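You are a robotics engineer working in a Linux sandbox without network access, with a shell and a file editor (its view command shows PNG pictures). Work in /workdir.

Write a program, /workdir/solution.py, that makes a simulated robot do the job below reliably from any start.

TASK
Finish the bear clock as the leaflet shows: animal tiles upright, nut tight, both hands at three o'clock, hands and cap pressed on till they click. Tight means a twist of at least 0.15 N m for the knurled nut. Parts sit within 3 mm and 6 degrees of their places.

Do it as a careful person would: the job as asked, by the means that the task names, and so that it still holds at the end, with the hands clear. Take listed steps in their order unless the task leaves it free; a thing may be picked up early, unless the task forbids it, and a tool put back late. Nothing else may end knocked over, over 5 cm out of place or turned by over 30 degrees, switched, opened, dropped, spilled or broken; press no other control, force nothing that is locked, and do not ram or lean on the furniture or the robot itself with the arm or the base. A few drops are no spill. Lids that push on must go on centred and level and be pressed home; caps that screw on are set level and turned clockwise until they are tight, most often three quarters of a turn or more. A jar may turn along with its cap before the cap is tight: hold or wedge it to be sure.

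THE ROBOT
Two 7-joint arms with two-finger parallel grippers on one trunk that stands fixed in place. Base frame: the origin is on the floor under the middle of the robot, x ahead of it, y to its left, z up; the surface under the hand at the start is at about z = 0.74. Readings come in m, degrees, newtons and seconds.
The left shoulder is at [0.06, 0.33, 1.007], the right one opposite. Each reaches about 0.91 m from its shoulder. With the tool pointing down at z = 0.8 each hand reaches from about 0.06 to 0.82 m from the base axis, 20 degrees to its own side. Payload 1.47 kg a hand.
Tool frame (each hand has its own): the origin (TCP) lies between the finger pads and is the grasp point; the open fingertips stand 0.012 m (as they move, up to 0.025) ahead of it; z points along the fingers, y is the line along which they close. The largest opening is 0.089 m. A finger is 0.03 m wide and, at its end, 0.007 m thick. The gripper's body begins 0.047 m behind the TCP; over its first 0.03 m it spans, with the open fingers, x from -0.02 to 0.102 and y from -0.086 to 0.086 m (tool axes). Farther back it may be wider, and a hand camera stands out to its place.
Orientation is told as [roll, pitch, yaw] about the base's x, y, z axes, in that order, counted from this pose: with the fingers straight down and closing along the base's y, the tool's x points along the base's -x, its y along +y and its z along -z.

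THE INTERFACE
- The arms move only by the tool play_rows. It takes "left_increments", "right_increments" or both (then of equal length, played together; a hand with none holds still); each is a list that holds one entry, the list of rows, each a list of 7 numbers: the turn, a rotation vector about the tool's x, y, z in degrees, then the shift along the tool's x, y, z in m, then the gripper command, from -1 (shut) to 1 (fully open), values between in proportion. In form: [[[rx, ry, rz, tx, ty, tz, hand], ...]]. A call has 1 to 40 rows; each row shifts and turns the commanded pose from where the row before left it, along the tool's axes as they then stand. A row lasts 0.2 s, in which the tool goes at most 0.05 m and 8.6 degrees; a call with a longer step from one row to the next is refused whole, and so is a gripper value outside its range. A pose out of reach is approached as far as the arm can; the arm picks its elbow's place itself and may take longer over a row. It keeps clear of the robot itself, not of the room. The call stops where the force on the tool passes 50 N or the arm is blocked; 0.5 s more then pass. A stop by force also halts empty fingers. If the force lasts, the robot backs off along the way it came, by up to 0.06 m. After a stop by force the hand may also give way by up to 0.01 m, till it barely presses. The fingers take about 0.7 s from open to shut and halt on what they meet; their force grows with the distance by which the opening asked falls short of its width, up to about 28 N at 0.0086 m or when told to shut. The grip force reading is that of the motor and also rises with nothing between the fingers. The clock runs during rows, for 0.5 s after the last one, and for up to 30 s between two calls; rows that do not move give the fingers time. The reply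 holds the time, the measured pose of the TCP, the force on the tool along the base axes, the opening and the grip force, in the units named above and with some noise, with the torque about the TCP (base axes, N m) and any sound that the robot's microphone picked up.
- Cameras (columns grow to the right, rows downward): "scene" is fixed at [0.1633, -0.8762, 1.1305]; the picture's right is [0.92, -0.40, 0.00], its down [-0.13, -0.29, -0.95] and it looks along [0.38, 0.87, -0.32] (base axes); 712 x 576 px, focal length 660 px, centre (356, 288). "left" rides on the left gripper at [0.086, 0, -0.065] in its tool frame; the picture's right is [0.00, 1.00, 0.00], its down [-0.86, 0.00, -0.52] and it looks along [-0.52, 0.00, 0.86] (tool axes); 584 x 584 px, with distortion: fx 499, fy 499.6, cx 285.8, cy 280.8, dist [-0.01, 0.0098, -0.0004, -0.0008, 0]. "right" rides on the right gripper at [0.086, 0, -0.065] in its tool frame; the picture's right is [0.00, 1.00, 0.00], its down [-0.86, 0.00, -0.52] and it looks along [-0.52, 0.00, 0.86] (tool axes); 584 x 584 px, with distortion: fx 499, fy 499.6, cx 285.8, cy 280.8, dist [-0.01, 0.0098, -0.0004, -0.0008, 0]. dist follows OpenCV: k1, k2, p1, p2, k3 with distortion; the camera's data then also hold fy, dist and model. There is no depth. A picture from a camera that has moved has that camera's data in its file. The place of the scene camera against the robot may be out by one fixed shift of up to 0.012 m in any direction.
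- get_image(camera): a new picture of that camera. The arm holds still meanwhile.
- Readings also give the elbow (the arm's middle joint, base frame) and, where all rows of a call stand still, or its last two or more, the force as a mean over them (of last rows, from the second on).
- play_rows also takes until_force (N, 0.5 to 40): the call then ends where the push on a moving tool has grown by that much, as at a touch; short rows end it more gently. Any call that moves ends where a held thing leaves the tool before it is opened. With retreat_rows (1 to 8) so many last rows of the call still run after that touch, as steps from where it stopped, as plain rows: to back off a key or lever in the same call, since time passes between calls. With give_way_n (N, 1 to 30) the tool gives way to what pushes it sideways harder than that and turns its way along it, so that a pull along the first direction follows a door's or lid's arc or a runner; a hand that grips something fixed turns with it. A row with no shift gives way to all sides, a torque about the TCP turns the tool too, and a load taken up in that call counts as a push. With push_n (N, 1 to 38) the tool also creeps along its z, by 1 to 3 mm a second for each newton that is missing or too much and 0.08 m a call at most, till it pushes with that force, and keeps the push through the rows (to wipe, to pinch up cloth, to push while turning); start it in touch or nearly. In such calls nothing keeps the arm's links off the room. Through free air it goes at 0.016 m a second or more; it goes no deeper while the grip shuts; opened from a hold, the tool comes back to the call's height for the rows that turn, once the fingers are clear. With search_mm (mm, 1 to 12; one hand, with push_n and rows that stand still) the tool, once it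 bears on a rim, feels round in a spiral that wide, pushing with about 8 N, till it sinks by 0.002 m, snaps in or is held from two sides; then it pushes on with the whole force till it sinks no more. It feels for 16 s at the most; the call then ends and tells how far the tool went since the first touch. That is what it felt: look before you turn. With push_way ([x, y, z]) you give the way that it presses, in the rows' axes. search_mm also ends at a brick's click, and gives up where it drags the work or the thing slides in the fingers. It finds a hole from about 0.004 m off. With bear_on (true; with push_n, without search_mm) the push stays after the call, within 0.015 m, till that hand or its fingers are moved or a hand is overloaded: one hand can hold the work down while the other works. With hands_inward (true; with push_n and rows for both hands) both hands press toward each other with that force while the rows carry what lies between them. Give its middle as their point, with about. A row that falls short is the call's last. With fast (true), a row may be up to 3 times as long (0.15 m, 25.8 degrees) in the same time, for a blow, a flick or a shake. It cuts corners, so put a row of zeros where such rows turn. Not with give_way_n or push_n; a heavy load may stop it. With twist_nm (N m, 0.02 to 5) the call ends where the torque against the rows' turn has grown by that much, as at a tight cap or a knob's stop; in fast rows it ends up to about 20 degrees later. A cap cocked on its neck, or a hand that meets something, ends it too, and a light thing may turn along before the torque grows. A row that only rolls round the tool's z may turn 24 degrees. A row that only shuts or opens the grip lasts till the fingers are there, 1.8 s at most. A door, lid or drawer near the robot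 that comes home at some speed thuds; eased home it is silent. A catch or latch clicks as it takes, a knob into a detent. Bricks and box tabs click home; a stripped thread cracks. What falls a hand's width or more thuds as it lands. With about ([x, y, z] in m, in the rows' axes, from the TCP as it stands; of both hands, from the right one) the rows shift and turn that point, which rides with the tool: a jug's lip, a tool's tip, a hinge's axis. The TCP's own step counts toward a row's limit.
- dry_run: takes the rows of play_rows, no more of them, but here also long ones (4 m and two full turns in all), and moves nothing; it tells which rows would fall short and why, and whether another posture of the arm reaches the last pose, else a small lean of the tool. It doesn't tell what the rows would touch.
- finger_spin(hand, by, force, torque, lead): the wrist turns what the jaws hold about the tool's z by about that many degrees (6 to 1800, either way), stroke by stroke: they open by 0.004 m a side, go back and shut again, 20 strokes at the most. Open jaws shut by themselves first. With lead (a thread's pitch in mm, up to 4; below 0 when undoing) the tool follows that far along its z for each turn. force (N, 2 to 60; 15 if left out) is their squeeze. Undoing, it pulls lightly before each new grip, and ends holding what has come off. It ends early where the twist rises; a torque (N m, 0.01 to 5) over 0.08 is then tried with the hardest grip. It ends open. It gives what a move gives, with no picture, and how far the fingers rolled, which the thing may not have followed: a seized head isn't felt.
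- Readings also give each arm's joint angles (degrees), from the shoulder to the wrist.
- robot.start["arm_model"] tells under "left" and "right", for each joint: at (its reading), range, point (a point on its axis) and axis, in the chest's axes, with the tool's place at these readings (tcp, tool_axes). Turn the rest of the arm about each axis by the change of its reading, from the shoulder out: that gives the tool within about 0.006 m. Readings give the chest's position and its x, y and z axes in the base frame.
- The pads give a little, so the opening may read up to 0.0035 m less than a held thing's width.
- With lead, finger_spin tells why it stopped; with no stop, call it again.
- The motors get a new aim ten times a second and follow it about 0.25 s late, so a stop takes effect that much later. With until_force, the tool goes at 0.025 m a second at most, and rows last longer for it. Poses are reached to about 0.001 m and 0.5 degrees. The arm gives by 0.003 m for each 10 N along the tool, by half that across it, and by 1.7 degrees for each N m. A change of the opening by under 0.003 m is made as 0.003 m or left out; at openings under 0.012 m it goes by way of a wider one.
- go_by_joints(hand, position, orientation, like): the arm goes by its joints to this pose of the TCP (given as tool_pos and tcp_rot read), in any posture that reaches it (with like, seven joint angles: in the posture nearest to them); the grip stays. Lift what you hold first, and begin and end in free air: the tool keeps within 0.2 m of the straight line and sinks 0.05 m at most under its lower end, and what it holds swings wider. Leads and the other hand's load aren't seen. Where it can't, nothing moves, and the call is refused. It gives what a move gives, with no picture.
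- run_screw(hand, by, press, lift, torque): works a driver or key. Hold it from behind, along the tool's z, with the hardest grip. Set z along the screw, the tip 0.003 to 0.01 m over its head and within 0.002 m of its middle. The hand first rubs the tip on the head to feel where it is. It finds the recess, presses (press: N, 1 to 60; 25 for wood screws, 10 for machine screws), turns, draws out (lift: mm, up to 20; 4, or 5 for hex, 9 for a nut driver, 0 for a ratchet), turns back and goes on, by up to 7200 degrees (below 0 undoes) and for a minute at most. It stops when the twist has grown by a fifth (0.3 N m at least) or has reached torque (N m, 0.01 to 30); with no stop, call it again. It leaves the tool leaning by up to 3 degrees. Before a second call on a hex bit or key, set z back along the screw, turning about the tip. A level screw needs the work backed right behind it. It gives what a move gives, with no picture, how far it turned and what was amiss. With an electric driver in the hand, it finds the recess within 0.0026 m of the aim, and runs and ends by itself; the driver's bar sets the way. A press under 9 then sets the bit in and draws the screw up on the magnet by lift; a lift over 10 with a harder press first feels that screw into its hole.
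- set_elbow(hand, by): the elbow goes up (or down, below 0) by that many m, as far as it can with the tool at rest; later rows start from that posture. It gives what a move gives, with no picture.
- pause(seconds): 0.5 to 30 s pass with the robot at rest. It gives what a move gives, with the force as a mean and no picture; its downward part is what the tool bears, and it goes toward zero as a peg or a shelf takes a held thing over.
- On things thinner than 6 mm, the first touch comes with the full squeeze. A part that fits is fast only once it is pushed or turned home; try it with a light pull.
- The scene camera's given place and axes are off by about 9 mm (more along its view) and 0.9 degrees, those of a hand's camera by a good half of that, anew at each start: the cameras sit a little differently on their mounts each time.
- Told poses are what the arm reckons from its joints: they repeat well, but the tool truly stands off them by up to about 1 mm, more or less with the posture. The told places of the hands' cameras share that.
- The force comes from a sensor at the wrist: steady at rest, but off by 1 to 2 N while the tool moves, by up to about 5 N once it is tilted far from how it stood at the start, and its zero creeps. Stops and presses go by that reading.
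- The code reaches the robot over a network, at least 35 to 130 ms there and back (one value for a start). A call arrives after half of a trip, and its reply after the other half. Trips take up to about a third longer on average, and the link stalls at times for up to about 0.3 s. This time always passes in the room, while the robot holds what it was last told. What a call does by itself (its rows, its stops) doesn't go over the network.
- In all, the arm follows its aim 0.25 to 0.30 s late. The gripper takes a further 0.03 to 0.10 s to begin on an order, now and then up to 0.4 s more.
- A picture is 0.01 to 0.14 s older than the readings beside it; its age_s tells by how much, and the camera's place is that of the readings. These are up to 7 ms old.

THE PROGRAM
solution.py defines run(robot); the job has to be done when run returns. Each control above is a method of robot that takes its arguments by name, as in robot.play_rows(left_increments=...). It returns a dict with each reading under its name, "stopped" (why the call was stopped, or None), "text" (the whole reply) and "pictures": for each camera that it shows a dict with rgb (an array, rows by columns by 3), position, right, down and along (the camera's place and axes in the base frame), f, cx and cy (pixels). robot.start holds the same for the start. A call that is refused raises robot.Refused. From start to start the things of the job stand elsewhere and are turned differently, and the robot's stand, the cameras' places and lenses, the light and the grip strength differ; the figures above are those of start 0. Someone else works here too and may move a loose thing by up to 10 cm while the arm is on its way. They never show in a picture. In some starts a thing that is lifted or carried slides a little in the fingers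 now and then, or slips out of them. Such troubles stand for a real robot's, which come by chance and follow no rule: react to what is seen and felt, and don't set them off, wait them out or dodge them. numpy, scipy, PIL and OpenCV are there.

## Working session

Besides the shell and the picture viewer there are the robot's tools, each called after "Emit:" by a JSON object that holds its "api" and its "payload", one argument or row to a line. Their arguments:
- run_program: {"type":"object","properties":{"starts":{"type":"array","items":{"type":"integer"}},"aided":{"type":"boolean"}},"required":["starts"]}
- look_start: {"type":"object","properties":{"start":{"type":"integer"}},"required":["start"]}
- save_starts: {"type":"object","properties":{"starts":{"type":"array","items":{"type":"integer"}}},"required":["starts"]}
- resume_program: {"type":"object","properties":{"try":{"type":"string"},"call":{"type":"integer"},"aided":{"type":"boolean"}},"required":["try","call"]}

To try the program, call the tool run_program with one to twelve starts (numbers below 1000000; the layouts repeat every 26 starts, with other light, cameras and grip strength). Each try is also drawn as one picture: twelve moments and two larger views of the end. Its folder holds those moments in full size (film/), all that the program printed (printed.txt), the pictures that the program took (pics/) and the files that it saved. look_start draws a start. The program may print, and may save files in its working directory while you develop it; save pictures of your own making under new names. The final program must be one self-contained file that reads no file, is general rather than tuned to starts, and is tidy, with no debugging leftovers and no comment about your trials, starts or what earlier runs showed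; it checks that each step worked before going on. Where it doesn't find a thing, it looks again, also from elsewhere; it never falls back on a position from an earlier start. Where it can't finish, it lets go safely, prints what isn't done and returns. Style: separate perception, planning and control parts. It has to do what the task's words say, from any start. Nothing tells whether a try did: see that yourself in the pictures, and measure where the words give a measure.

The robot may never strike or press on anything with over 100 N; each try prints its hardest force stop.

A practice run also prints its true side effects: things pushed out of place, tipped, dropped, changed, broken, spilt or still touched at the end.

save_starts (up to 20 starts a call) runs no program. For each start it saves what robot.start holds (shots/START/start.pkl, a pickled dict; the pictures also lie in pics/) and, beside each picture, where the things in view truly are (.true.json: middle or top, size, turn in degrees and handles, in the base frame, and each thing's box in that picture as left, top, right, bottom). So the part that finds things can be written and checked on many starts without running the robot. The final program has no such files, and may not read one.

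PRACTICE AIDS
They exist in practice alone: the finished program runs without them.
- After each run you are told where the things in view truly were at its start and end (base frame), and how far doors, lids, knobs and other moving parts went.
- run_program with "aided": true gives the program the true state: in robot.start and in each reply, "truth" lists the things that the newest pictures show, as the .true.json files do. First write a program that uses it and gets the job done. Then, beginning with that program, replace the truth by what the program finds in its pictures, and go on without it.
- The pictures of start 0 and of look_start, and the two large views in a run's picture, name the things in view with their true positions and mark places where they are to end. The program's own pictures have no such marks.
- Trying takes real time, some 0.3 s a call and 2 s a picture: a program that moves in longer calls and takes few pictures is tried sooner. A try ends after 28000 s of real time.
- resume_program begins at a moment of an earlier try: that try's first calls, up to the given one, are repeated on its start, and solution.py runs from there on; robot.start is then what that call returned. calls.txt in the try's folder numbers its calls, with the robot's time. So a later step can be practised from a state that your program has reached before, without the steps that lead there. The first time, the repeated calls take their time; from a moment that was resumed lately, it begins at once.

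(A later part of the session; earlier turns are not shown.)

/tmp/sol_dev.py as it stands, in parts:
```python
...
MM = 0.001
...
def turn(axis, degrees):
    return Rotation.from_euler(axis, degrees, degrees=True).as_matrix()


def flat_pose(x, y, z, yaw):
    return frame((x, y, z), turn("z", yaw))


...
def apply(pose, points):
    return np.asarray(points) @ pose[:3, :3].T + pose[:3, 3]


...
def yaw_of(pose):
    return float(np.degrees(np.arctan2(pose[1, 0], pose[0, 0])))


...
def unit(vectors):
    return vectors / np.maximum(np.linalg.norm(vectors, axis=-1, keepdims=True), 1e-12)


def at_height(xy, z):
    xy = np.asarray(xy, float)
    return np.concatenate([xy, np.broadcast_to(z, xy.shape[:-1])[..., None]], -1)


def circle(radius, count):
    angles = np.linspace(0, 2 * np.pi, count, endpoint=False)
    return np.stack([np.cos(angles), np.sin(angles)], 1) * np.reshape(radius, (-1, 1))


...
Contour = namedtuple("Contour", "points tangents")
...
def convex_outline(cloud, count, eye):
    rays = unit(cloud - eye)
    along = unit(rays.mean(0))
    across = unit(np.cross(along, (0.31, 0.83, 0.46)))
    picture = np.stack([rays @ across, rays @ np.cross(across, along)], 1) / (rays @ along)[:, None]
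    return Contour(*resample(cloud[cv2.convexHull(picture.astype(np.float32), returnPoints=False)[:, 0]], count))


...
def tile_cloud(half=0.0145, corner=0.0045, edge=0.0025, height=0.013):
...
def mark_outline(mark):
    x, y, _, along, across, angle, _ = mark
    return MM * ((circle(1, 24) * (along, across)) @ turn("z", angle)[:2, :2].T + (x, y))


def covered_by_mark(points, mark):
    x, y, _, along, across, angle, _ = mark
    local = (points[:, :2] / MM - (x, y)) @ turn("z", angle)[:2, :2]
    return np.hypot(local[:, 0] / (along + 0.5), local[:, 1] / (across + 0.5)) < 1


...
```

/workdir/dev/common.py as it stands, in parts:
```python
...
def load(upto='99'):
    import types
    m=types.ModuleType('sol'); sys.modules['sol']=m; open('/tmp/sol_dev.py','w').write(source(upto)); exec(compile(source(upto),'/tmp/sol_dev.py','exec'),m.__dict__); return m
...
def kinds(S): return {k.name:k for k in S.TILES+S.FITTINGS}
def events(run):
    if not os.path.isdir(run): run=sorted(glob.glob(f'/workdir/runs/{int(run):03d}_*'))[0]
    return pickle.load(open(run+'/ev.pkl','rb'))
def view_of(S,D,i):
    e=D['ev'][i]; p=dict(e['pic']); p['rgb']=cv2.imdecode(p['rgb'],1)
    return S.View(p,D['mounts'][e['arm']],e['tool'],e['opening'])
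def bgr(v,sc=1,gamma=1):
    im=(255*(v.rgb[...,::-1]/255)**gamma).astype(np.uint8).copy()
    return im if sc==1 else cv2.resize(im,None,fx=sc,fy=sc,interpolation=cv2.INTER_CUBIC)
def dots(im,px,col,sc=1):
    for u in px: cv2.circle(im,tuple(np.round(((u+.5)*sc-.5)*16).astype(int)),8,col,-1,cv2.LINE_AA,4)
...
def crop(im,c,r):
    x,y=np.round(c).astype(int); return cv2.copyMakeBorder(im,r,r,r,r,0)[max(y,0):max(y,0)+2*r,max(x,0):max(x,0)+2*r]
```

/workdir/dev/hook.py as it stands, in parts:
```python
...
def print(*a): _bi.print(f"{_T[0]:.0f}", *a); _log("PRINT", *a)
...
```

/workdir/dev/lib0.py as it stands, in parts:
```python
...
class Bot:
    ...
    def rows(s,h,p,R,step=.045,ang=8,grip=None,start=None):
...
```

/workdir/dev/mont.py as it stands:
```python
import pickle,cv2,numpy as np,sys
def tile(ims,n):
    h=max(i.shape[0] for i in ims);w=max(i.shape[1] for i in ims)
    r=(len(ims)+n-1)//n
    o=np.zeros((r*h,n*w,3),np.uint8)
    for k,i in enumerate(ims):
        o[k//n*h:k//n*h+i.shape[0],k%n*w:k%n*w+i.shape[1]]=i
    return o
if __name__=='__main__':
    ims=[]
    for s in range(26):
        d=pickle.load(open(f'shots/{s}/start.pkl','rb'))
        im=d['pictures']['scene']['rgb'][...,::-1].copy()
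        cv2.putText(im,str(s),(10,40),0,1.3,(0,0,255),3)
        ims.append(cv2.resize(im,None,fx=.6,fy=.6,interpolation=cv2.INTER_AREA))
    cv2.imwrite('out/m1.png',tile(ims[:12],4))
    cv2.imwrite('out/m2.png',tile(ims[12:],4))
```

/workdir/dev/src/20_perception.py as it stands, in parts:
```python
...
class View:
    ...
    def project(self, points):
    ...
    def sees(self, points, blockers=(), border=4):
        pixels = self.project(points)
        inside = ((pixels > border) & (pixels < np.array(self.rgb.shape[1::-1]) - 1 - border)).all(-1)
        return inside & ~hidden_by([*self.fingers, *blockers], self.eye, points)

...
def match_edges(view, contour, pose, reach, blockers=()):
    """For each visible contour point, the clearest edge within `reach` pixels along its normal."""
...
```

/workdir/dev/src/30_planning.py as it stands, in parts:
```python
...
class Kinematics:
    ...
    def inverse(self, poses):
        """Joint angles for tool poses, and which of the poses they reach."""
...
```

Emit:
{"api": "run_program", "payload": {
  "starts": [0]
}}

```text
start 0: the program ran to its end; ended at 249 s after 164 calls; force stops 0; side effects: none; picture: runs/011_start0/film.png
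truly, at the start (base frame, m): cow hour tile middle [0.575, 0.173, 0.747], turned -2.0 degrees; flower tile middle [0.457, -0.069, 0.747], turned -120.0 degrees; flower tile middle [0.442, 0.177, 0.747], turned -118.0 degrees; hen hour tile middle [0.509, -0.258, 0.747], turned -179.0 degrees; flower tile middle [0.508, 0.255, 0.747], turned -86.0 degrees; piglet hour tile middle [0.565, -0.209, 0.747], turned -86.0 degrees; flower tile middle [0.643, 0.35, 0.747], turned -49.0 degrees; flower tile middle [0.622, -0.205, 0.747], turned 162.0 degrees; panda hour tile middle [0.712, 0.205, 0.747], turned -118.0 degrees; flower tile middle [0.681, -0.184, 0.747], turned -75.0 degrees; flower tile middle [0.631, 0.239, 0.747], turned -101.0 degrees; flower tile middle [0.79, -0.303, 0.747], turned -151.0 degrees; rosette middle [0.409, 0.305, 0.744], turned 23.0 degrees; knurled nut middle [0.694, 0.402, 0.746], turned -102.0 degrees; short clock hand middle [0.547, -0.392, 0.745], turned 119.0 degrees; long clock hand middle [0.568, -0.333, 0.745], turned 83.0 degrees
truly, at the end (base frame, m): cow hour tile middle [0.575, 0.173, 0.747], turned -2.0 degrees; flower tile middle [0.457, -0.069, 0.747], turned -120.0 degrees; flower tile middle [0.442, 0.177, 0.747], turned -118.0 degrees; hen hour tile middle [0.509, -0.258, 0.747], turned -179.0 degrees; flower tile middle [0.508, 0.255, 0.747], turned -86.0 degrees; piglet hour tile middle [0.565, -0.209, 0.747], turned -86.0 degrees; flower tile middle [0.643, 0.35, 0.747], turned -49.0 degrees; flower tile middle [0.622, -0.205, 0.747], turned 162.0 degrees; panda hour tile middle [0.712, 0.205, 0.747], turned -118.0 degrees; flower tile middle [0.681, -0.184, 0.747], turned -75.0 degrees; flower tile middle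 [0.631, 0.239, 0.747], turned -101.0 degrees; flower tile middle [0.79, -0.303, 0.747], turned -151.0 degrees; rosette middle [0.409, 0.305, 0.744], turned 23.0 degrees; knurled nut middle [0.694, 0.402, 0.746], turned -102.0 degrees; short clock hand middle [0.547, -0.392, 0.745], turned 119.0 degrees; long clock hand middle [0.568, -0.333, 0.745], turned 83.0 degrees
sim time 249.0 calls 164
```

```bash
cd /workdir; grep -E "calib|leaflet|parts|PRINT|TARGET" runs/011_start0/log.txt | cut -c1-200; grep "go_by" runs/011_start0/log.txt | sed -n '1,8p;30,36p' | cut -c1-150; grep picture runs/011_start0/log.txt | sed -n '20,28p'
cat > dev/t15.py <<'E'
from common import *
S=load('30'); K=kinds(S)
D=events(11); rows={}
for i,e in enumerate(D['ev']):
    if 'target' in e:
        n,p=e['target']; v=view_of(S,D,i); k=K[n]
        if k.blade: continue
        c=v.project(S.apply(p,(0,0,.006)))
        rows.setdefault(n+e['arm'],[]).append(cv2.resize(crop(bgr(v,1,.8),c,72 if k.width>.02 else 40),(288,288),interpolation=cv2.INTER_CUBIC))
ims=[]
for n,r in rows.items(): ims+=r+[np.zeros_like(r[0])]*(6-len(r))
cv2.imwrite('out/a.png',tile(ims[:30],6)); cv2.imwrite('out/b.png',tile(ims[30:],6)); print(list(rows))
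E
python dev/t15.py
```

```text
  18.8    calib [ 4.63 -3.42 -6.13  0.14 -0.62 -0.01] [633.19   8.47 769.89] -0.05 err 0.3
  43.6    calib [ 1.09  0.88 -5.16 -0.32  0.36  0.31] [633.46   8.78 769.99] -0.1 err 0.25
  51.7    leaflet (array([798.76,  76.49]), -1) 4.8s
  51.7    parts 1.3s ['blue  457.1 -68.0 60 q0.98', 'hen t 509.0 -258.6 -89 q0.87', 'pigle 566.2 -209.0 3 q0.64', 'yello 622.8 -205.2 71 q0.86']
  51.7    parts 1.4s ['yello 622.0 -204.4 71 q0.87', 'pink  681.3 -183.8 15 q0.91', 'green 789.9 -302.3 28 q1.00']
  51.7    parts 1.4s ['hen t 508.8 -257.5 -89 q0.94', 'pigle 564.8 -208.0 2 q0.61', 'yello 622.5 -204.0 72 q0.92', 'long  600.5 -336.3 173 q0.99', 'short 556.9 -409.8 120 q0.91']
  51.7    parts 0.8s ['pink  442.5 177.4 61 q0.99', 'yello 508.5 256.0 3 q0.99', 'cow t 575.6 173.7 88 q0.93', 'blue  632.0 240.0 79 q0.95', 'roset 409.3 306.1 22 q0.92']
  51.7    parts 0.8s ['blue  630.2 239.7 80 q0.90', 'green 642.8 350.9 42 q0.83', 'panda 712.6 204.9 -29 q0.69', 'knurl 694.1 402.6 17 q0.81', 'cap 852.9 371.6 0 q0.78']
  51.7    parts 0.8s ['yello 507.7 255.2 3 q0.84', 'blue  631.2 239.2 80 q0.78', 'green 643.6 350.4 41 q0.95', 'roset 409.0 306.1 23 q0.87', 'knurl 694.3 402.1 17 q0.81']
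  51.7 TARGET rosette
  77.1 TARGET pink flower tile
  93.3 TARGET cow tile
 109.7 TARGET knurled nut
 127.4 TARGET panda tile
 144.4 TARGET cap
 163.7 TARGET blue flower tile
 182.8 TARGET hen tile
 199.2 TARGET short hand
 215.7 TARGET piglet tile
 232.5 TARGET long hand
   1.9 #1 l go_by_   [ 319.9  340.5 1029.7] F [-0.1, 0.0, -0.1] Mz 0.0 w 0.0889 J [  -4  -44    1  143    1   81 -151]  
   4.6 #2 r go_by_   [ 319.8 -339.6 1029.7] F [0.1, 0.0, 0.1] Mz 0.01 w 0.0889 J [   0  -44   -2  143   -1   81 -135]  
   8.1 #3 r go_by_   [ 620.2  -10.9 1091.2] F [-0.6, 0.1, -0.3] Mz -0.04 w 0.0889 J [26 12  4 93 -2 48  1]  
  11.7 #5 r go_by_   [585.7  35.9 967.4] F [0.1, -0.2, 0.2] Mz 0.0 w 0.0889 J [  33   38    0   63    5   81 -113]  
  15.3 #7 r go_by_   [661.6  17.7 951.9] F [0.1, 0.2, 0.0] Mz 0.0 w 0.0889 J [31 39 -1 66  1 64  0]  
  18.8 #9 r go_by_   [632.1 -45.6 967.1] F [0.3, 0.2, 0.1] Mz 0.0 w 0.0889 J [ 28  37  -1  64  -4  80 113]  
  22.4 #11 r go_by_   [ 439.1 -162.  1001. ] F [-0.6, 0.6, -0.1] Mz -0.06 w 0.0889 J [ 24 -31   0 150   0  32   0]  
  24.7 #13 r go_by_   [ 747.7 -312.6 1001.9] F [-0.4, 0.7, 0.2] Mz -0.06 w 0.0889 J [ 1 23  0 92  0 38  0]  
  96.7 #56 l go_by_   [561.1 178.3 816.1] F [0.1, 0.2, -0.4] Mz 0.0 w 0.0889 J [ 18  17  -2 125   1  28  -1]  
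  98.4 #58 l go_by_   [591.2 169.6 825.2] F [-0.3, 0.5, -0.5] Mz 0.0 w 0.0889 J [18 33 -2 94  1 63 -1]  
 101.0 #60 l go_by_   [573.8 171.  818. ] F [-0.4, 0.1, -0.2] Mz 0.0 w 0.0889 J [ 19  24  -2 112   1  45  75]  
 102.9 #62 l go_by_   [572.6 182.3 826.2] F [-0.5, 0.5, -0.1] Mz 0.0 w 0.0889 J [ 16  21  -1 115   7  41 118]  
 107.8 #64 l go_by_   [575.7 176.7 818.2] F [-0.2, 0.4, -0.3] Mz 0.0 w 0.0889 J [ 15  24   2 112  -1  44 -74]  
 109.7 #66 l go_by_   [568.5 168.4 826.3] F [-0.4, 0.0, -0.4] Mz 0.0 w 0.0889 J [  19   21    0  116   -7   41 -118]  
 113.7 #68 l go_by_   [668.7 391.8 811.9] F [-0.8, -0.2, 0.0] Mz 0.0 w 0.0889 J [ -5  28  -1 113 -16  20  30]  
  77.1 #43 picture 19 left pose-aim [ 0.07  0.05  0.38 -0.08 -0.1   0.18]
  80.5 #45 picture 20 left pose-aim [ 0.04  0.47  0.59 -0.17 -0.1  -0.15]
  82.2 #47 picture 21 left pose-aim [ 0.55 -0.34 -0.05  0.16  0.3  -0.25]
  84.7 #49 picture 22 left pose-aim [ 0.06 -0.53  0.54  0.1  -0.1   0.05]
  86.6 #51 picture 23 left pose-aim [ 0.34 -0.55  0.3  -0.1   0.2  -0.05]
  91.4 #53 picture 24 left pose-aim [-0.19 -0.04  0.14  0.1   0.1   0.05]
  93.3 #55 picture 25 left pose-aim [ 0.04  0.16  0.13 -0.1  -0.2  -0.05]
  96.7 #57 picture 26 left pose-aim [ 0.48 -0.24  0.29 -0.12 -0.1   0.13]
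  98.4 #59 picture 27 left pose-aim [ 0.24 -0.65 -0.27 -0.1   0.1   0.03]
['rosetteleft', 'pink flower tileleft', 'cow tileleft', 'knurled nutleft', 'panda tileleft', 'capleft', 'blue flower tileright', 'hen tileright', 'piglet tileright']
```

View /workdir/out/a.png

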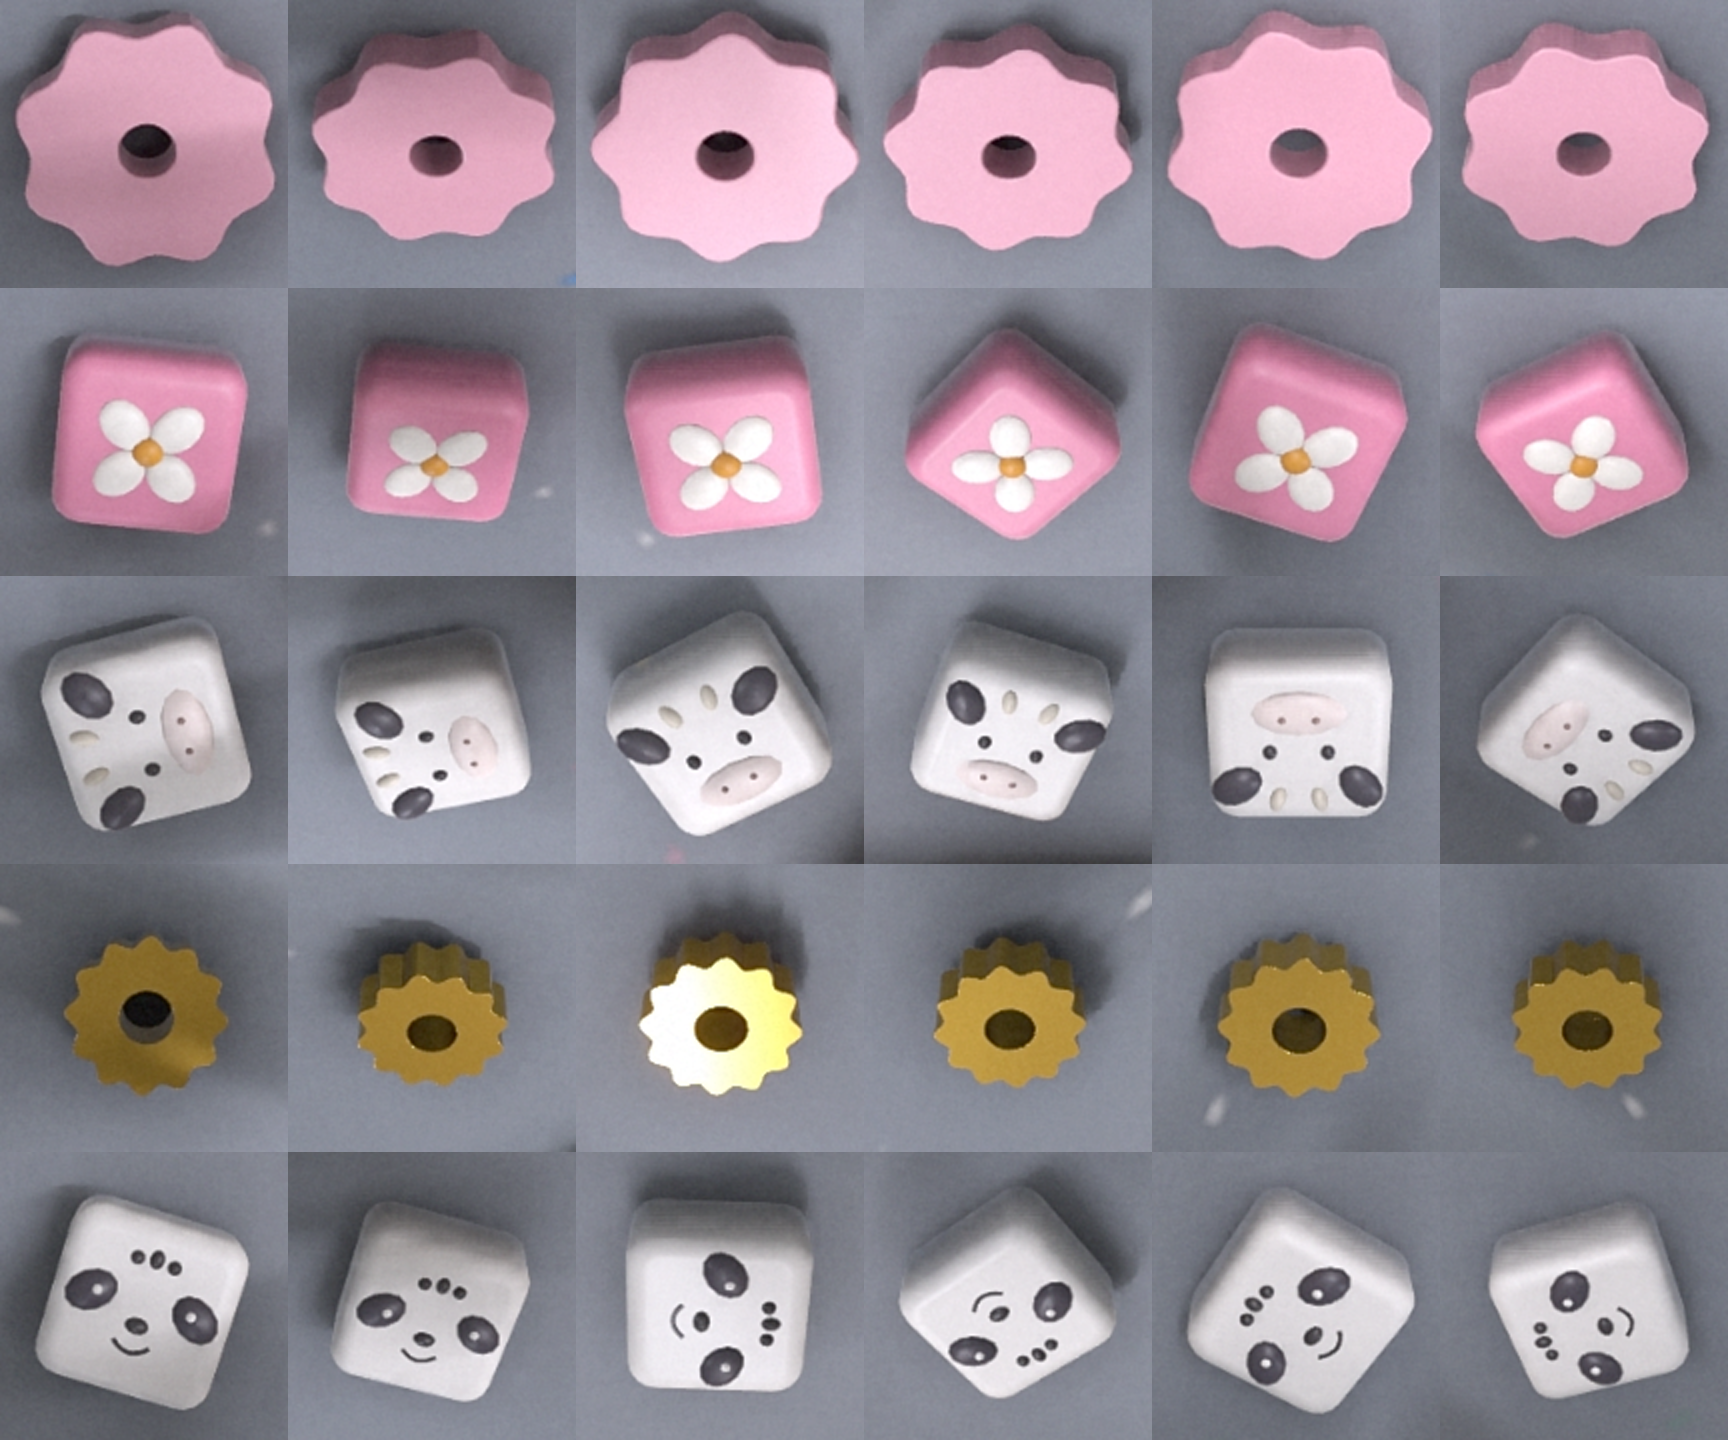

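View /workdir/out/b.png

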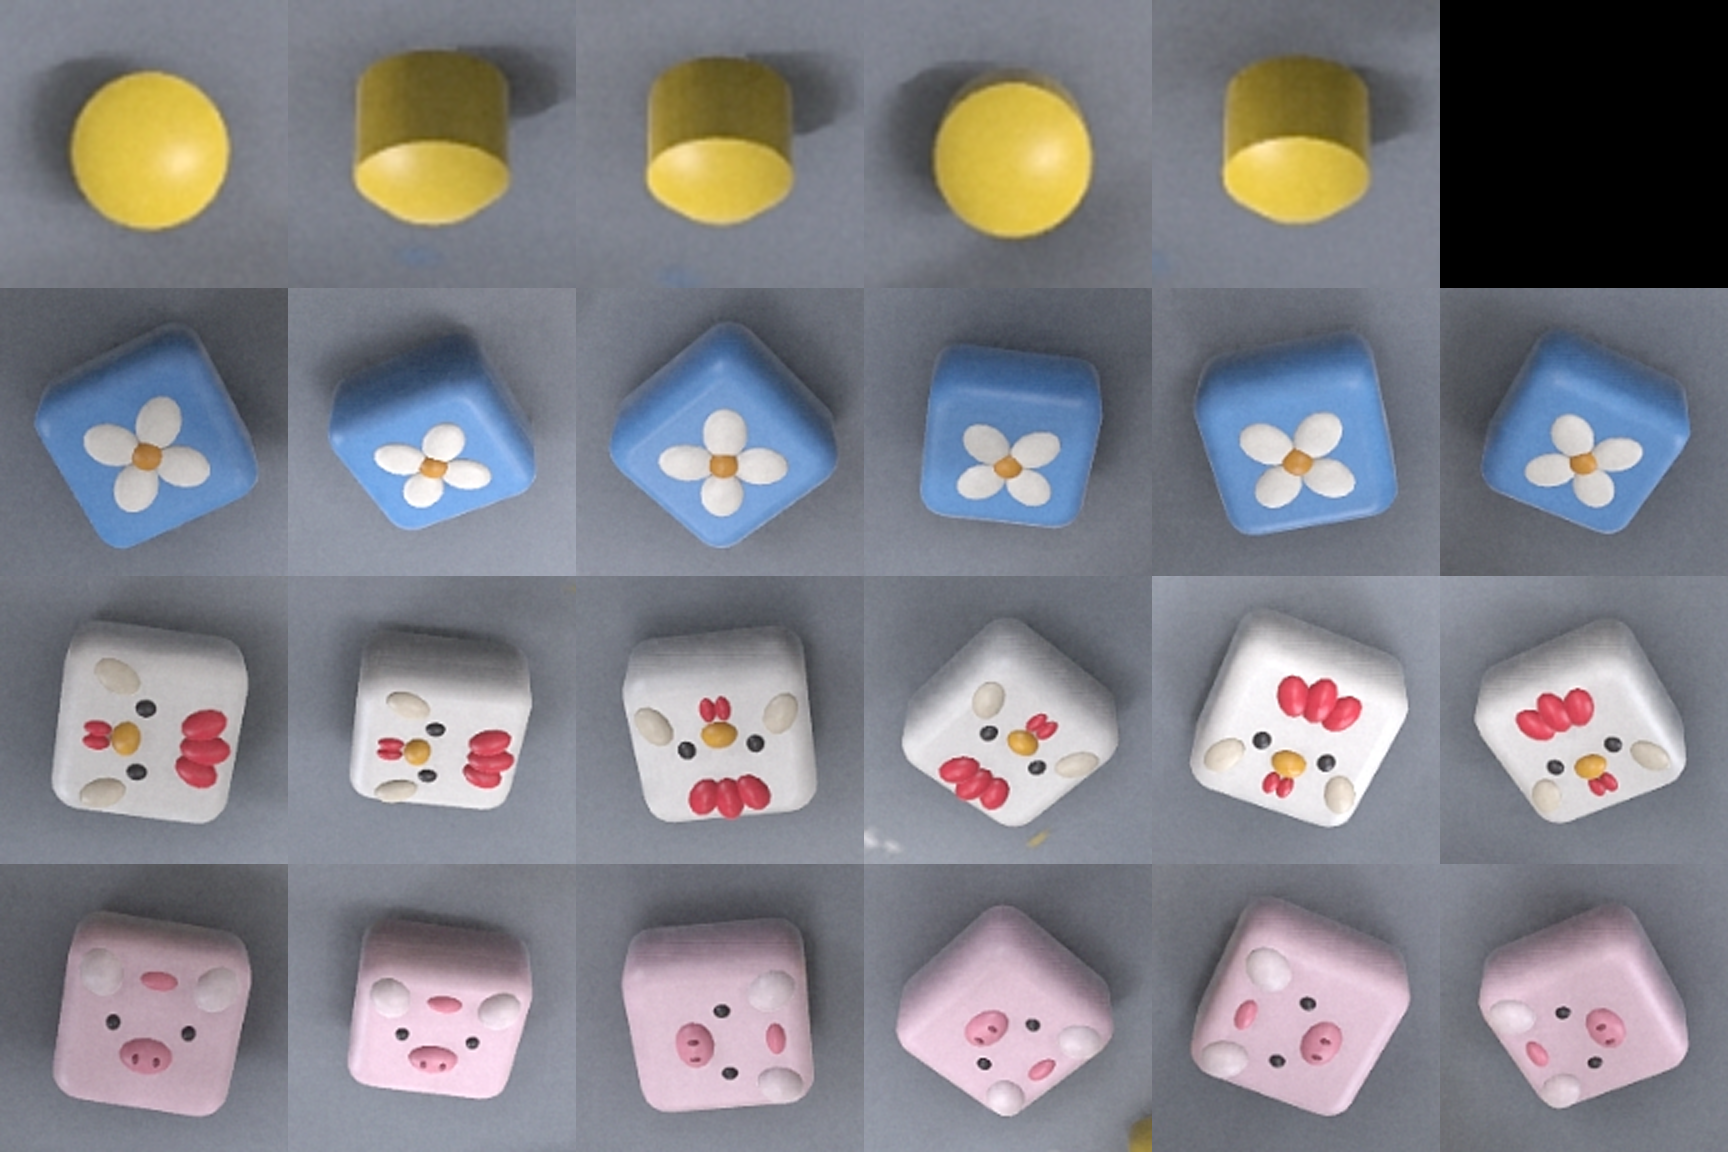

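```bash
cd /workdir; cat > dev/t16.py <<'E'
from common import *
from scipy.optimize import least_squares
S=load('30'); K=kinds(S); MM=1e-3
D=events(11); G={}
for i,e in enumerate(D['ev']):
    if 'target' in e: G.setdefault(e['target'][0],[e['target'][1],[]])[1].append(view_of(S,D,i))
def fit(names,contour,p0,sig,reaches=(5,3,2,1.5,1.5),show=None,fixpose=None):
    p0=np.array(p0,float); n=len(p0); obs=[(k,v) for k,nm in enumerate(names) for v in G[nm][1]]
    x=np.r_[p0,np.zeros(3*len(names)+2*len(obs))]
    def pose(x,j):
        k=obs[j][0]; d=x[n+3*k:n+3*k+3]; o=x[n+3*len(names)+2*j:][:2]
        P=G[names[k]][0]; return S.flat_pose(P[0,3]+(d[0]+o[0])*MM,P[1,3]+(d[1]+o[1])*MM,.74,S.yaw_of(P)+d[2])
    for reach in reaches:
        M=[]
        for j,(k,v) in enumerate(obs):
            P=pose(x,j); eye=S.apply(S.inverse(P),v.eye); c,f=contour(x[:n],eye)
            keep=v.sees(S.apply(P,c.points)); m=S.match_edges(v,c,P,reach); M.append((keep,m,f))
        def res(x):
            r=[]
            for j,(k,v) in enumerate(obs):
                keep,m,f=M[j]; r.append(((v.project(S.apply(pose(x,j),f(x[:n])[keep]))-m.pixels)*m.normals).sum(1)*np.sqrt(m.weights))
            return np.concatenate(r+[(x[:n]-p0)/sig*.3,x[n+3*len(names):]/.25*.3*3,x[n:n+3*len(names)]*(.01 if fixpose is None else np.tile(fixpose,len(names)))])
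        r=least_squares(res,x,loss='cauchy',f_scale=reach*.3,diff_step=None,max_nfev=12); x=r.x
    print(names,'med',np.median(np.abs(r.fun)).round(2),x[:n],'pose',x[n:n+3*len(names)])
    for k,nm in enumerate(names):
        d=x[n+3*k:n+3*k+3]; P=G[nm][0]; G[nm][0]=S.flat_pose(P[0,3]+d[0]*MM,P[1,3]+d[1]*MM,.74,S.yaw_of(P)+d[2])
    x[n:n+3*len(names)]=0
    if show is not None:
        for j,(k,v) in enumerate(obs):
            if j%6 in(1,2,3):
                P=pose(x,j); im=bgr(v,3,.8); dots(im,v.project(S.apply(P,contour(x[:n],S.apply(S.inverse(P),v.eye))[0].points)),(0,255,0),3)
                show.append(crop(im,3*v.project(S.apply(P,(0,0,.006))),190))
    return x[:n]
def cloud(p): return S.tile_cloud.__wrapped__(p[0]*MM,p[1]*MM,p[2]*MM,p[3]*MM)
def hull(cloudf,count):
    def contour(p,eye):
        c=cloudf(p); o=S.convex_outline(c,count,eye)
        rays=S.unit(c-eye); al=S.unit(rays.mean(0)); ac=S.unit(np.cross(al,(.31,.83,.46)))
        idx=cv2.convexHull((np.stack([rays@ac,rays@np.cross(ac,al)],1)/(rays@al)[:,None]).astype(np.float32),returnPoints=False)[:,0]
        poly=c[idx]; L=np.linalg.norm(np.roll(poly,-1,0)-poly,axis=1); ends=np.cumsum(L); a=(np.arange(count)+.5)*ends[-1]/count; sd=np.searchsorted(ends,a); sh=(1-(ends[sd]-a)/L[sd])[:,None]
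        return o,(lambda q:cloudf(q)[idx[sd]]*(1-sh)+cloudf(q)[np.roll(idx,-1)[sd]]*sh)
    return contour
if __name__=='__main__':
    show=[]
    T=['pink flower tile','blue flower tile','cow tile','panda tile','hen tile','piglet tile']
    fit(T[:2],hull(cloud,72),[14.5,4,3,13],np.array([1,2,2,2.]),show=show)
    fit(T[2:],hull(cloud,72),[14.5,4,3,13],np.array([1,2,2,2.]),show=show)
    fit(T,hull(cloud,72),[14.5,4,3,13],np.array([1,2,2,2.]))
    pickle.dump({k:v[0] for k,v in G.items()},open('out/poses11.pkl','wb'))
    cv2.imwrite('out/a.png',tile(show[:12],4))
E
time python dev/t16.py
```

```text
['pink flower tile', 'blue flower tile'] med 0.13 [14.47  4.86  2.69 15.35] pose [ 0.4  -0.58  0.15  0.53  0.2   0.15]
['cow tile', 'panda tile', 'hen tile', 'piglet tile'] med 0.13 [14.47  4.7   1.84 14.24] pose [-0.2  -0.09  0.35 -0.4   0.92  0.06  0.42 -0.63  0.02 -0.01 -0.86  1.83]
['pink flower tile', 'blue flower tile', 'cow tile', 'panda tile', 'hen tile', 'piglet tile'] med 0.14 [14.47  4.77  2.31 14.85] pose [-0.05  0.05  0.   -0.06 -0.13  0.02  0.16 -0.29 -0.01 -0.01 -0.16 -0.01  0.08 -0.05 -0.    0.07  0.06  0.  ]
real	1m9.427s
user	1m19.258s
sys	0m0.655s
```

View /workdir/out/a.png

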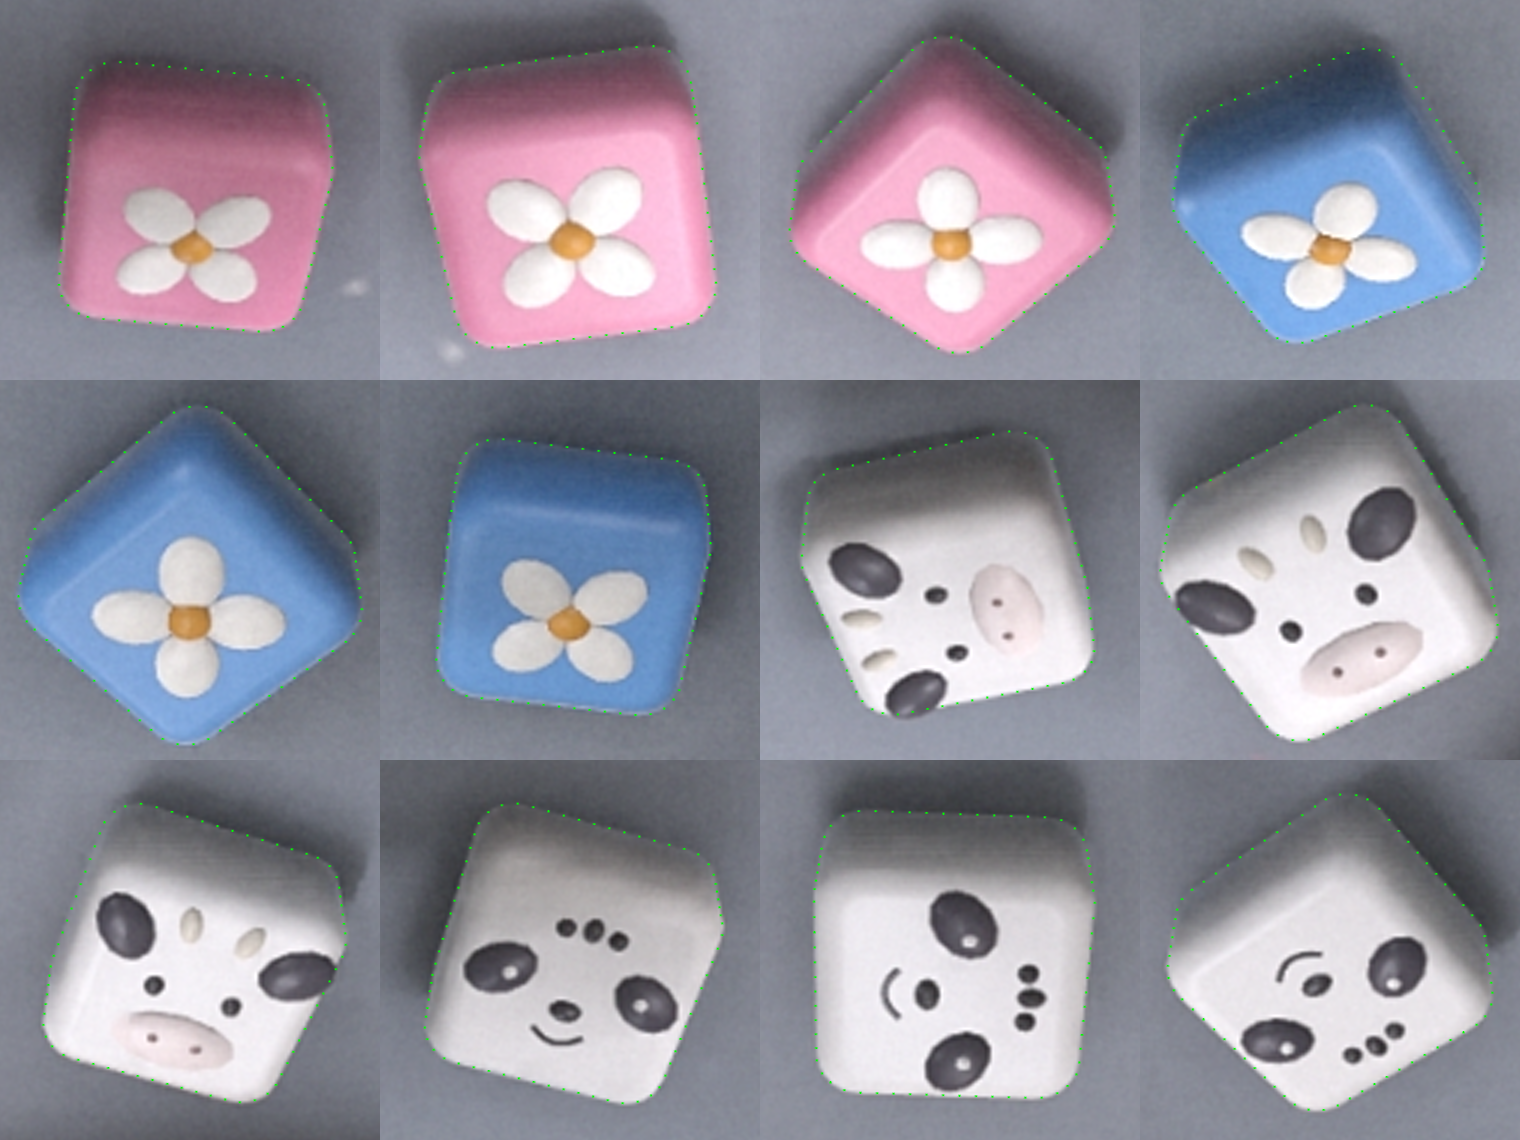

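```bash
cd /workdir; cat > dev/t17.py <<'E'
from t16 import *
for k,p in pickle.load(open('out/poses11.pkl','rb')).items(): G[k][0]=p
AR=S.circle(1,32)@S.turn('z',360/64)[:2,:2]; AN=np.radians(np.linspace(0,90,6))
from functools import lru_cache
@lru_cache(64)
def cl(half,corner,et,eb,dz):
    r=[]
    for a in AN:
        r+=[S.at_height(np.sign(AR)*(half-corner)+AR*(corner-eb*(1-np.cos(a))),dz+eb*(1-np.sin(a))),S.at_height(np.sign(AR)*(half-corner)+AR*(corner-et*(1-np.cos(a))),dz+14-et*(1-np.sin(a)))]
    return np.concatenate(r)*MM
for T in (['pink flower tile','cow tile','panda tile'],['blue flower tile','hen tile','piglet tile']):
    fit(T,hull(lambda p:cl(*p),72),[14.5,4.5,2,2,0],np.array([1,2,2,2.,1]),reaches=(3,2,1.5))
    fit(T,hull(lambda p:cl(p[0],p[1],p[2],p[2],p[3]),72),[14.5,4.5,2,0],np.array([1,2,2,1]),reaches=(3,2,1.5))
# marks
def marks_fit(names,base,show):
    # base: list of (x,y,z,a,b,ang,both)
    def marks(p):
        out=[]
        for b,q in zip(base,np.reshape(p,(-1,6))):
            if names[0].endswith('flower tile') and b[6]:
                out+=[(sx*q[0],sy*q[0],q[2],q[3],q[4],45*sx*sy,0) for sx in(1,-1) for sy in(1,-1)]
            elif b[6]: out+=[(*q,0),(q[0],-q[1],*q[2:5],-q[5],0)]
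            else: out.append((q[0],0,*q[2:5],0,0))
        return out
    def pts(p): return np.concatenate([S.at_height(S.mark_outline(m),m[2]*MM) for m in marks(p)])
    def contour(p,eye):
        ms=marks(p); P=pts(p); T=np.concatenate([S.unit(np.roll(o,-1,0)-np.roll(o,1,0)) for o in P.reshape(-1,24,3)])
        keep=np.ones(len(P),bool)
        for i,m in enumerate(ms):
            c=S.covered_by_mark(P,m); c[24*i:24*i+24]=False; keep&=~c
        return S.Contour(P[keep],T[keep]),lambda q:pts(q)[keep]
    p=fit(names,contour,np.array([b[:6] for b in base]).ravel(),np.tile([1.5,1.5,.6,1,1,20],len(base)),reaches=(5,4,3,2,1.5),show=show,fixpose=[30,30,30])
    print(np.reshape(p,(-1,6)).round(2))
show=[]
for names in (['pink flower tile','blue flower tile'],['cow tile'],['panda tile'],['hen tile'],['piglet tile']):
    base=[(m[0],m[1],14.3,*m[3:6],m[1]!=0) for m in K[names[0]].marks if m[1]>=0 and min(m[3:5])>1.0 and not(names[0].endswith('flower tile') and m[0]<0)]
    if names[0][:3] in('pan','hen','pig'): base=[(b[0]+{'pan':.9,'hen':.4,'pig':.6}[names[0][:3]],*b[1:]) for b in base]
    marks_fit(names,base,show)
cv2.imwrite('out/a.png',cv2.resize(tile(show[3:],5),None,fx=.9,fy=.9,interpolation=cv2.INTER_AREA))
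E
time python dev/t17.py 2>&1 | cut -c1-150
```

```text
['pink flower tile', 'cow tile', 'panda tile'] med 0.13 [14.54  4.83  3.83 -0.03  1.34] pose [ 0.11  0.14 -0.05 -0.24  0.23  0.03 -0.01  0.02 -0.03]
['pink flower tile', 'cow tile', 'panda tile'] med 0.14 [14.49  4.71  1.63 -0.06] pose [-0.1   0.07  0.05  0.04  0.05 -0.03  0.03  0.07  0.04]
['blue flower tile', 'hen tile', 'piglet tile'] med 0.11 [14.57  4.88  3.79 -0.03  1.  ] pose [-0.42 -0.3   0.01 -0.13  0.05 -0.02 -0.21 -0.03  0.  ]
['blue flower tile', 'hen tile', 'piglet tile'] med 0.14 [14.52  4.73  1.63 -0.37] pose [ 0.06 -0.05 -0.   -0.06 -0.01  0.02  0.04  0.03 -0.01]
['pink flower tile', 'blue flower tile'] med 0.16 [ 4.2   4.2  14.93  4.27  3.37 45.    0.   -0.   14.3   2.4   2.4  -0.  ] pose [-0. -0. -0.  0.  0. 
[[ 4.2   4.2  14.93  4.27  3.37 45.  ]
 [ 0.   -0.   14.3   2.4   2.4  -0.  ]]
['cow tile'] med 0.14 [ 7.04  9.99 14.89  4.33  3.2  42.72  9.51  3.4  14.86  2.29  1.35 14.77  0.54  4.59 14.96  1.28  1.12  0.11 -6.45  0.   14.83  
[[ 7.04  9.99 14.89  4.33  3.2  42.72]
 [ 9.51  3.4  14.86  2.29  1.35 14.77]
 [ 0.54  4.59 14.96  1.28  1.12  0.11]
 [-6.45  0.   14.83  3.98  7.3  -0.  ]]
['panda tile'] med 0.07 [  1.     8.5   14.77   4.21   3.17 -55.45  -2.51   0.    14.81   1.32   1.85  -0.     8.49  -0.    14.85   1.48   1.12  -0.  
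[[  1.     8.5   14.77   4.21   3.17 -55.45]
 [ -2.51   0.    14.81   1.32   1.85  -0.  ]
 [  8.49  -0.    14.85   1.48   1.12  -0.  ]
 [  7.99   3.01  14.85   1.1    1.09  -0.01]]
['hen tile'] med 0.1 [  8.38   4.    14.52   3.69   2.58  24.83   9.2   -0.    14.47   4.08   2.53   0.    -1.04   5.51  14.48   1.65   1.45  -1.16  -
   2.62 -25.23  -3.43  -0.    14.52   2.4    2.93   0.  ] pose [ 0.  0. -0.]
[[  8.38   4.    14.52   3.69   2.58  24.83]
 [  9.2   -0.    14.47   4.08   2.53   0.  ]
 [ -1.04   5.51  14.48   1.65   1.45  -1.16]
 [ -8.06   1.22  14.42   2.18   1.26   0.15]
 [ -6.07  10.05  14.36   3.93   2.62 -25.23]
 [ -3.43  -0.    14.52   2.4    2.93   0.  ]]
['piglet tile'] med 0.12 [ 9.4   9.51 13.78  4.53  4.97 10.21  8.96  0.   14.55  1.64  2.9  -0.    0.94  6.01 14.59  1.3   1.16 -0.03 -4.07  0.   14.4
[[ 9.4   9.51 13.78  4.53  4.97 10.21]
 [ 8.96  0.   14.55  1.64  2.9  -0.  ]
 [ 0.94  6.01 14.59  1.3   1.16 -0.03]
 [-4.07  0.   14.49  3.16  4.3   0.  ]]
real	0m19.066s
user	0m34.783s
sys	0m0.543s
```

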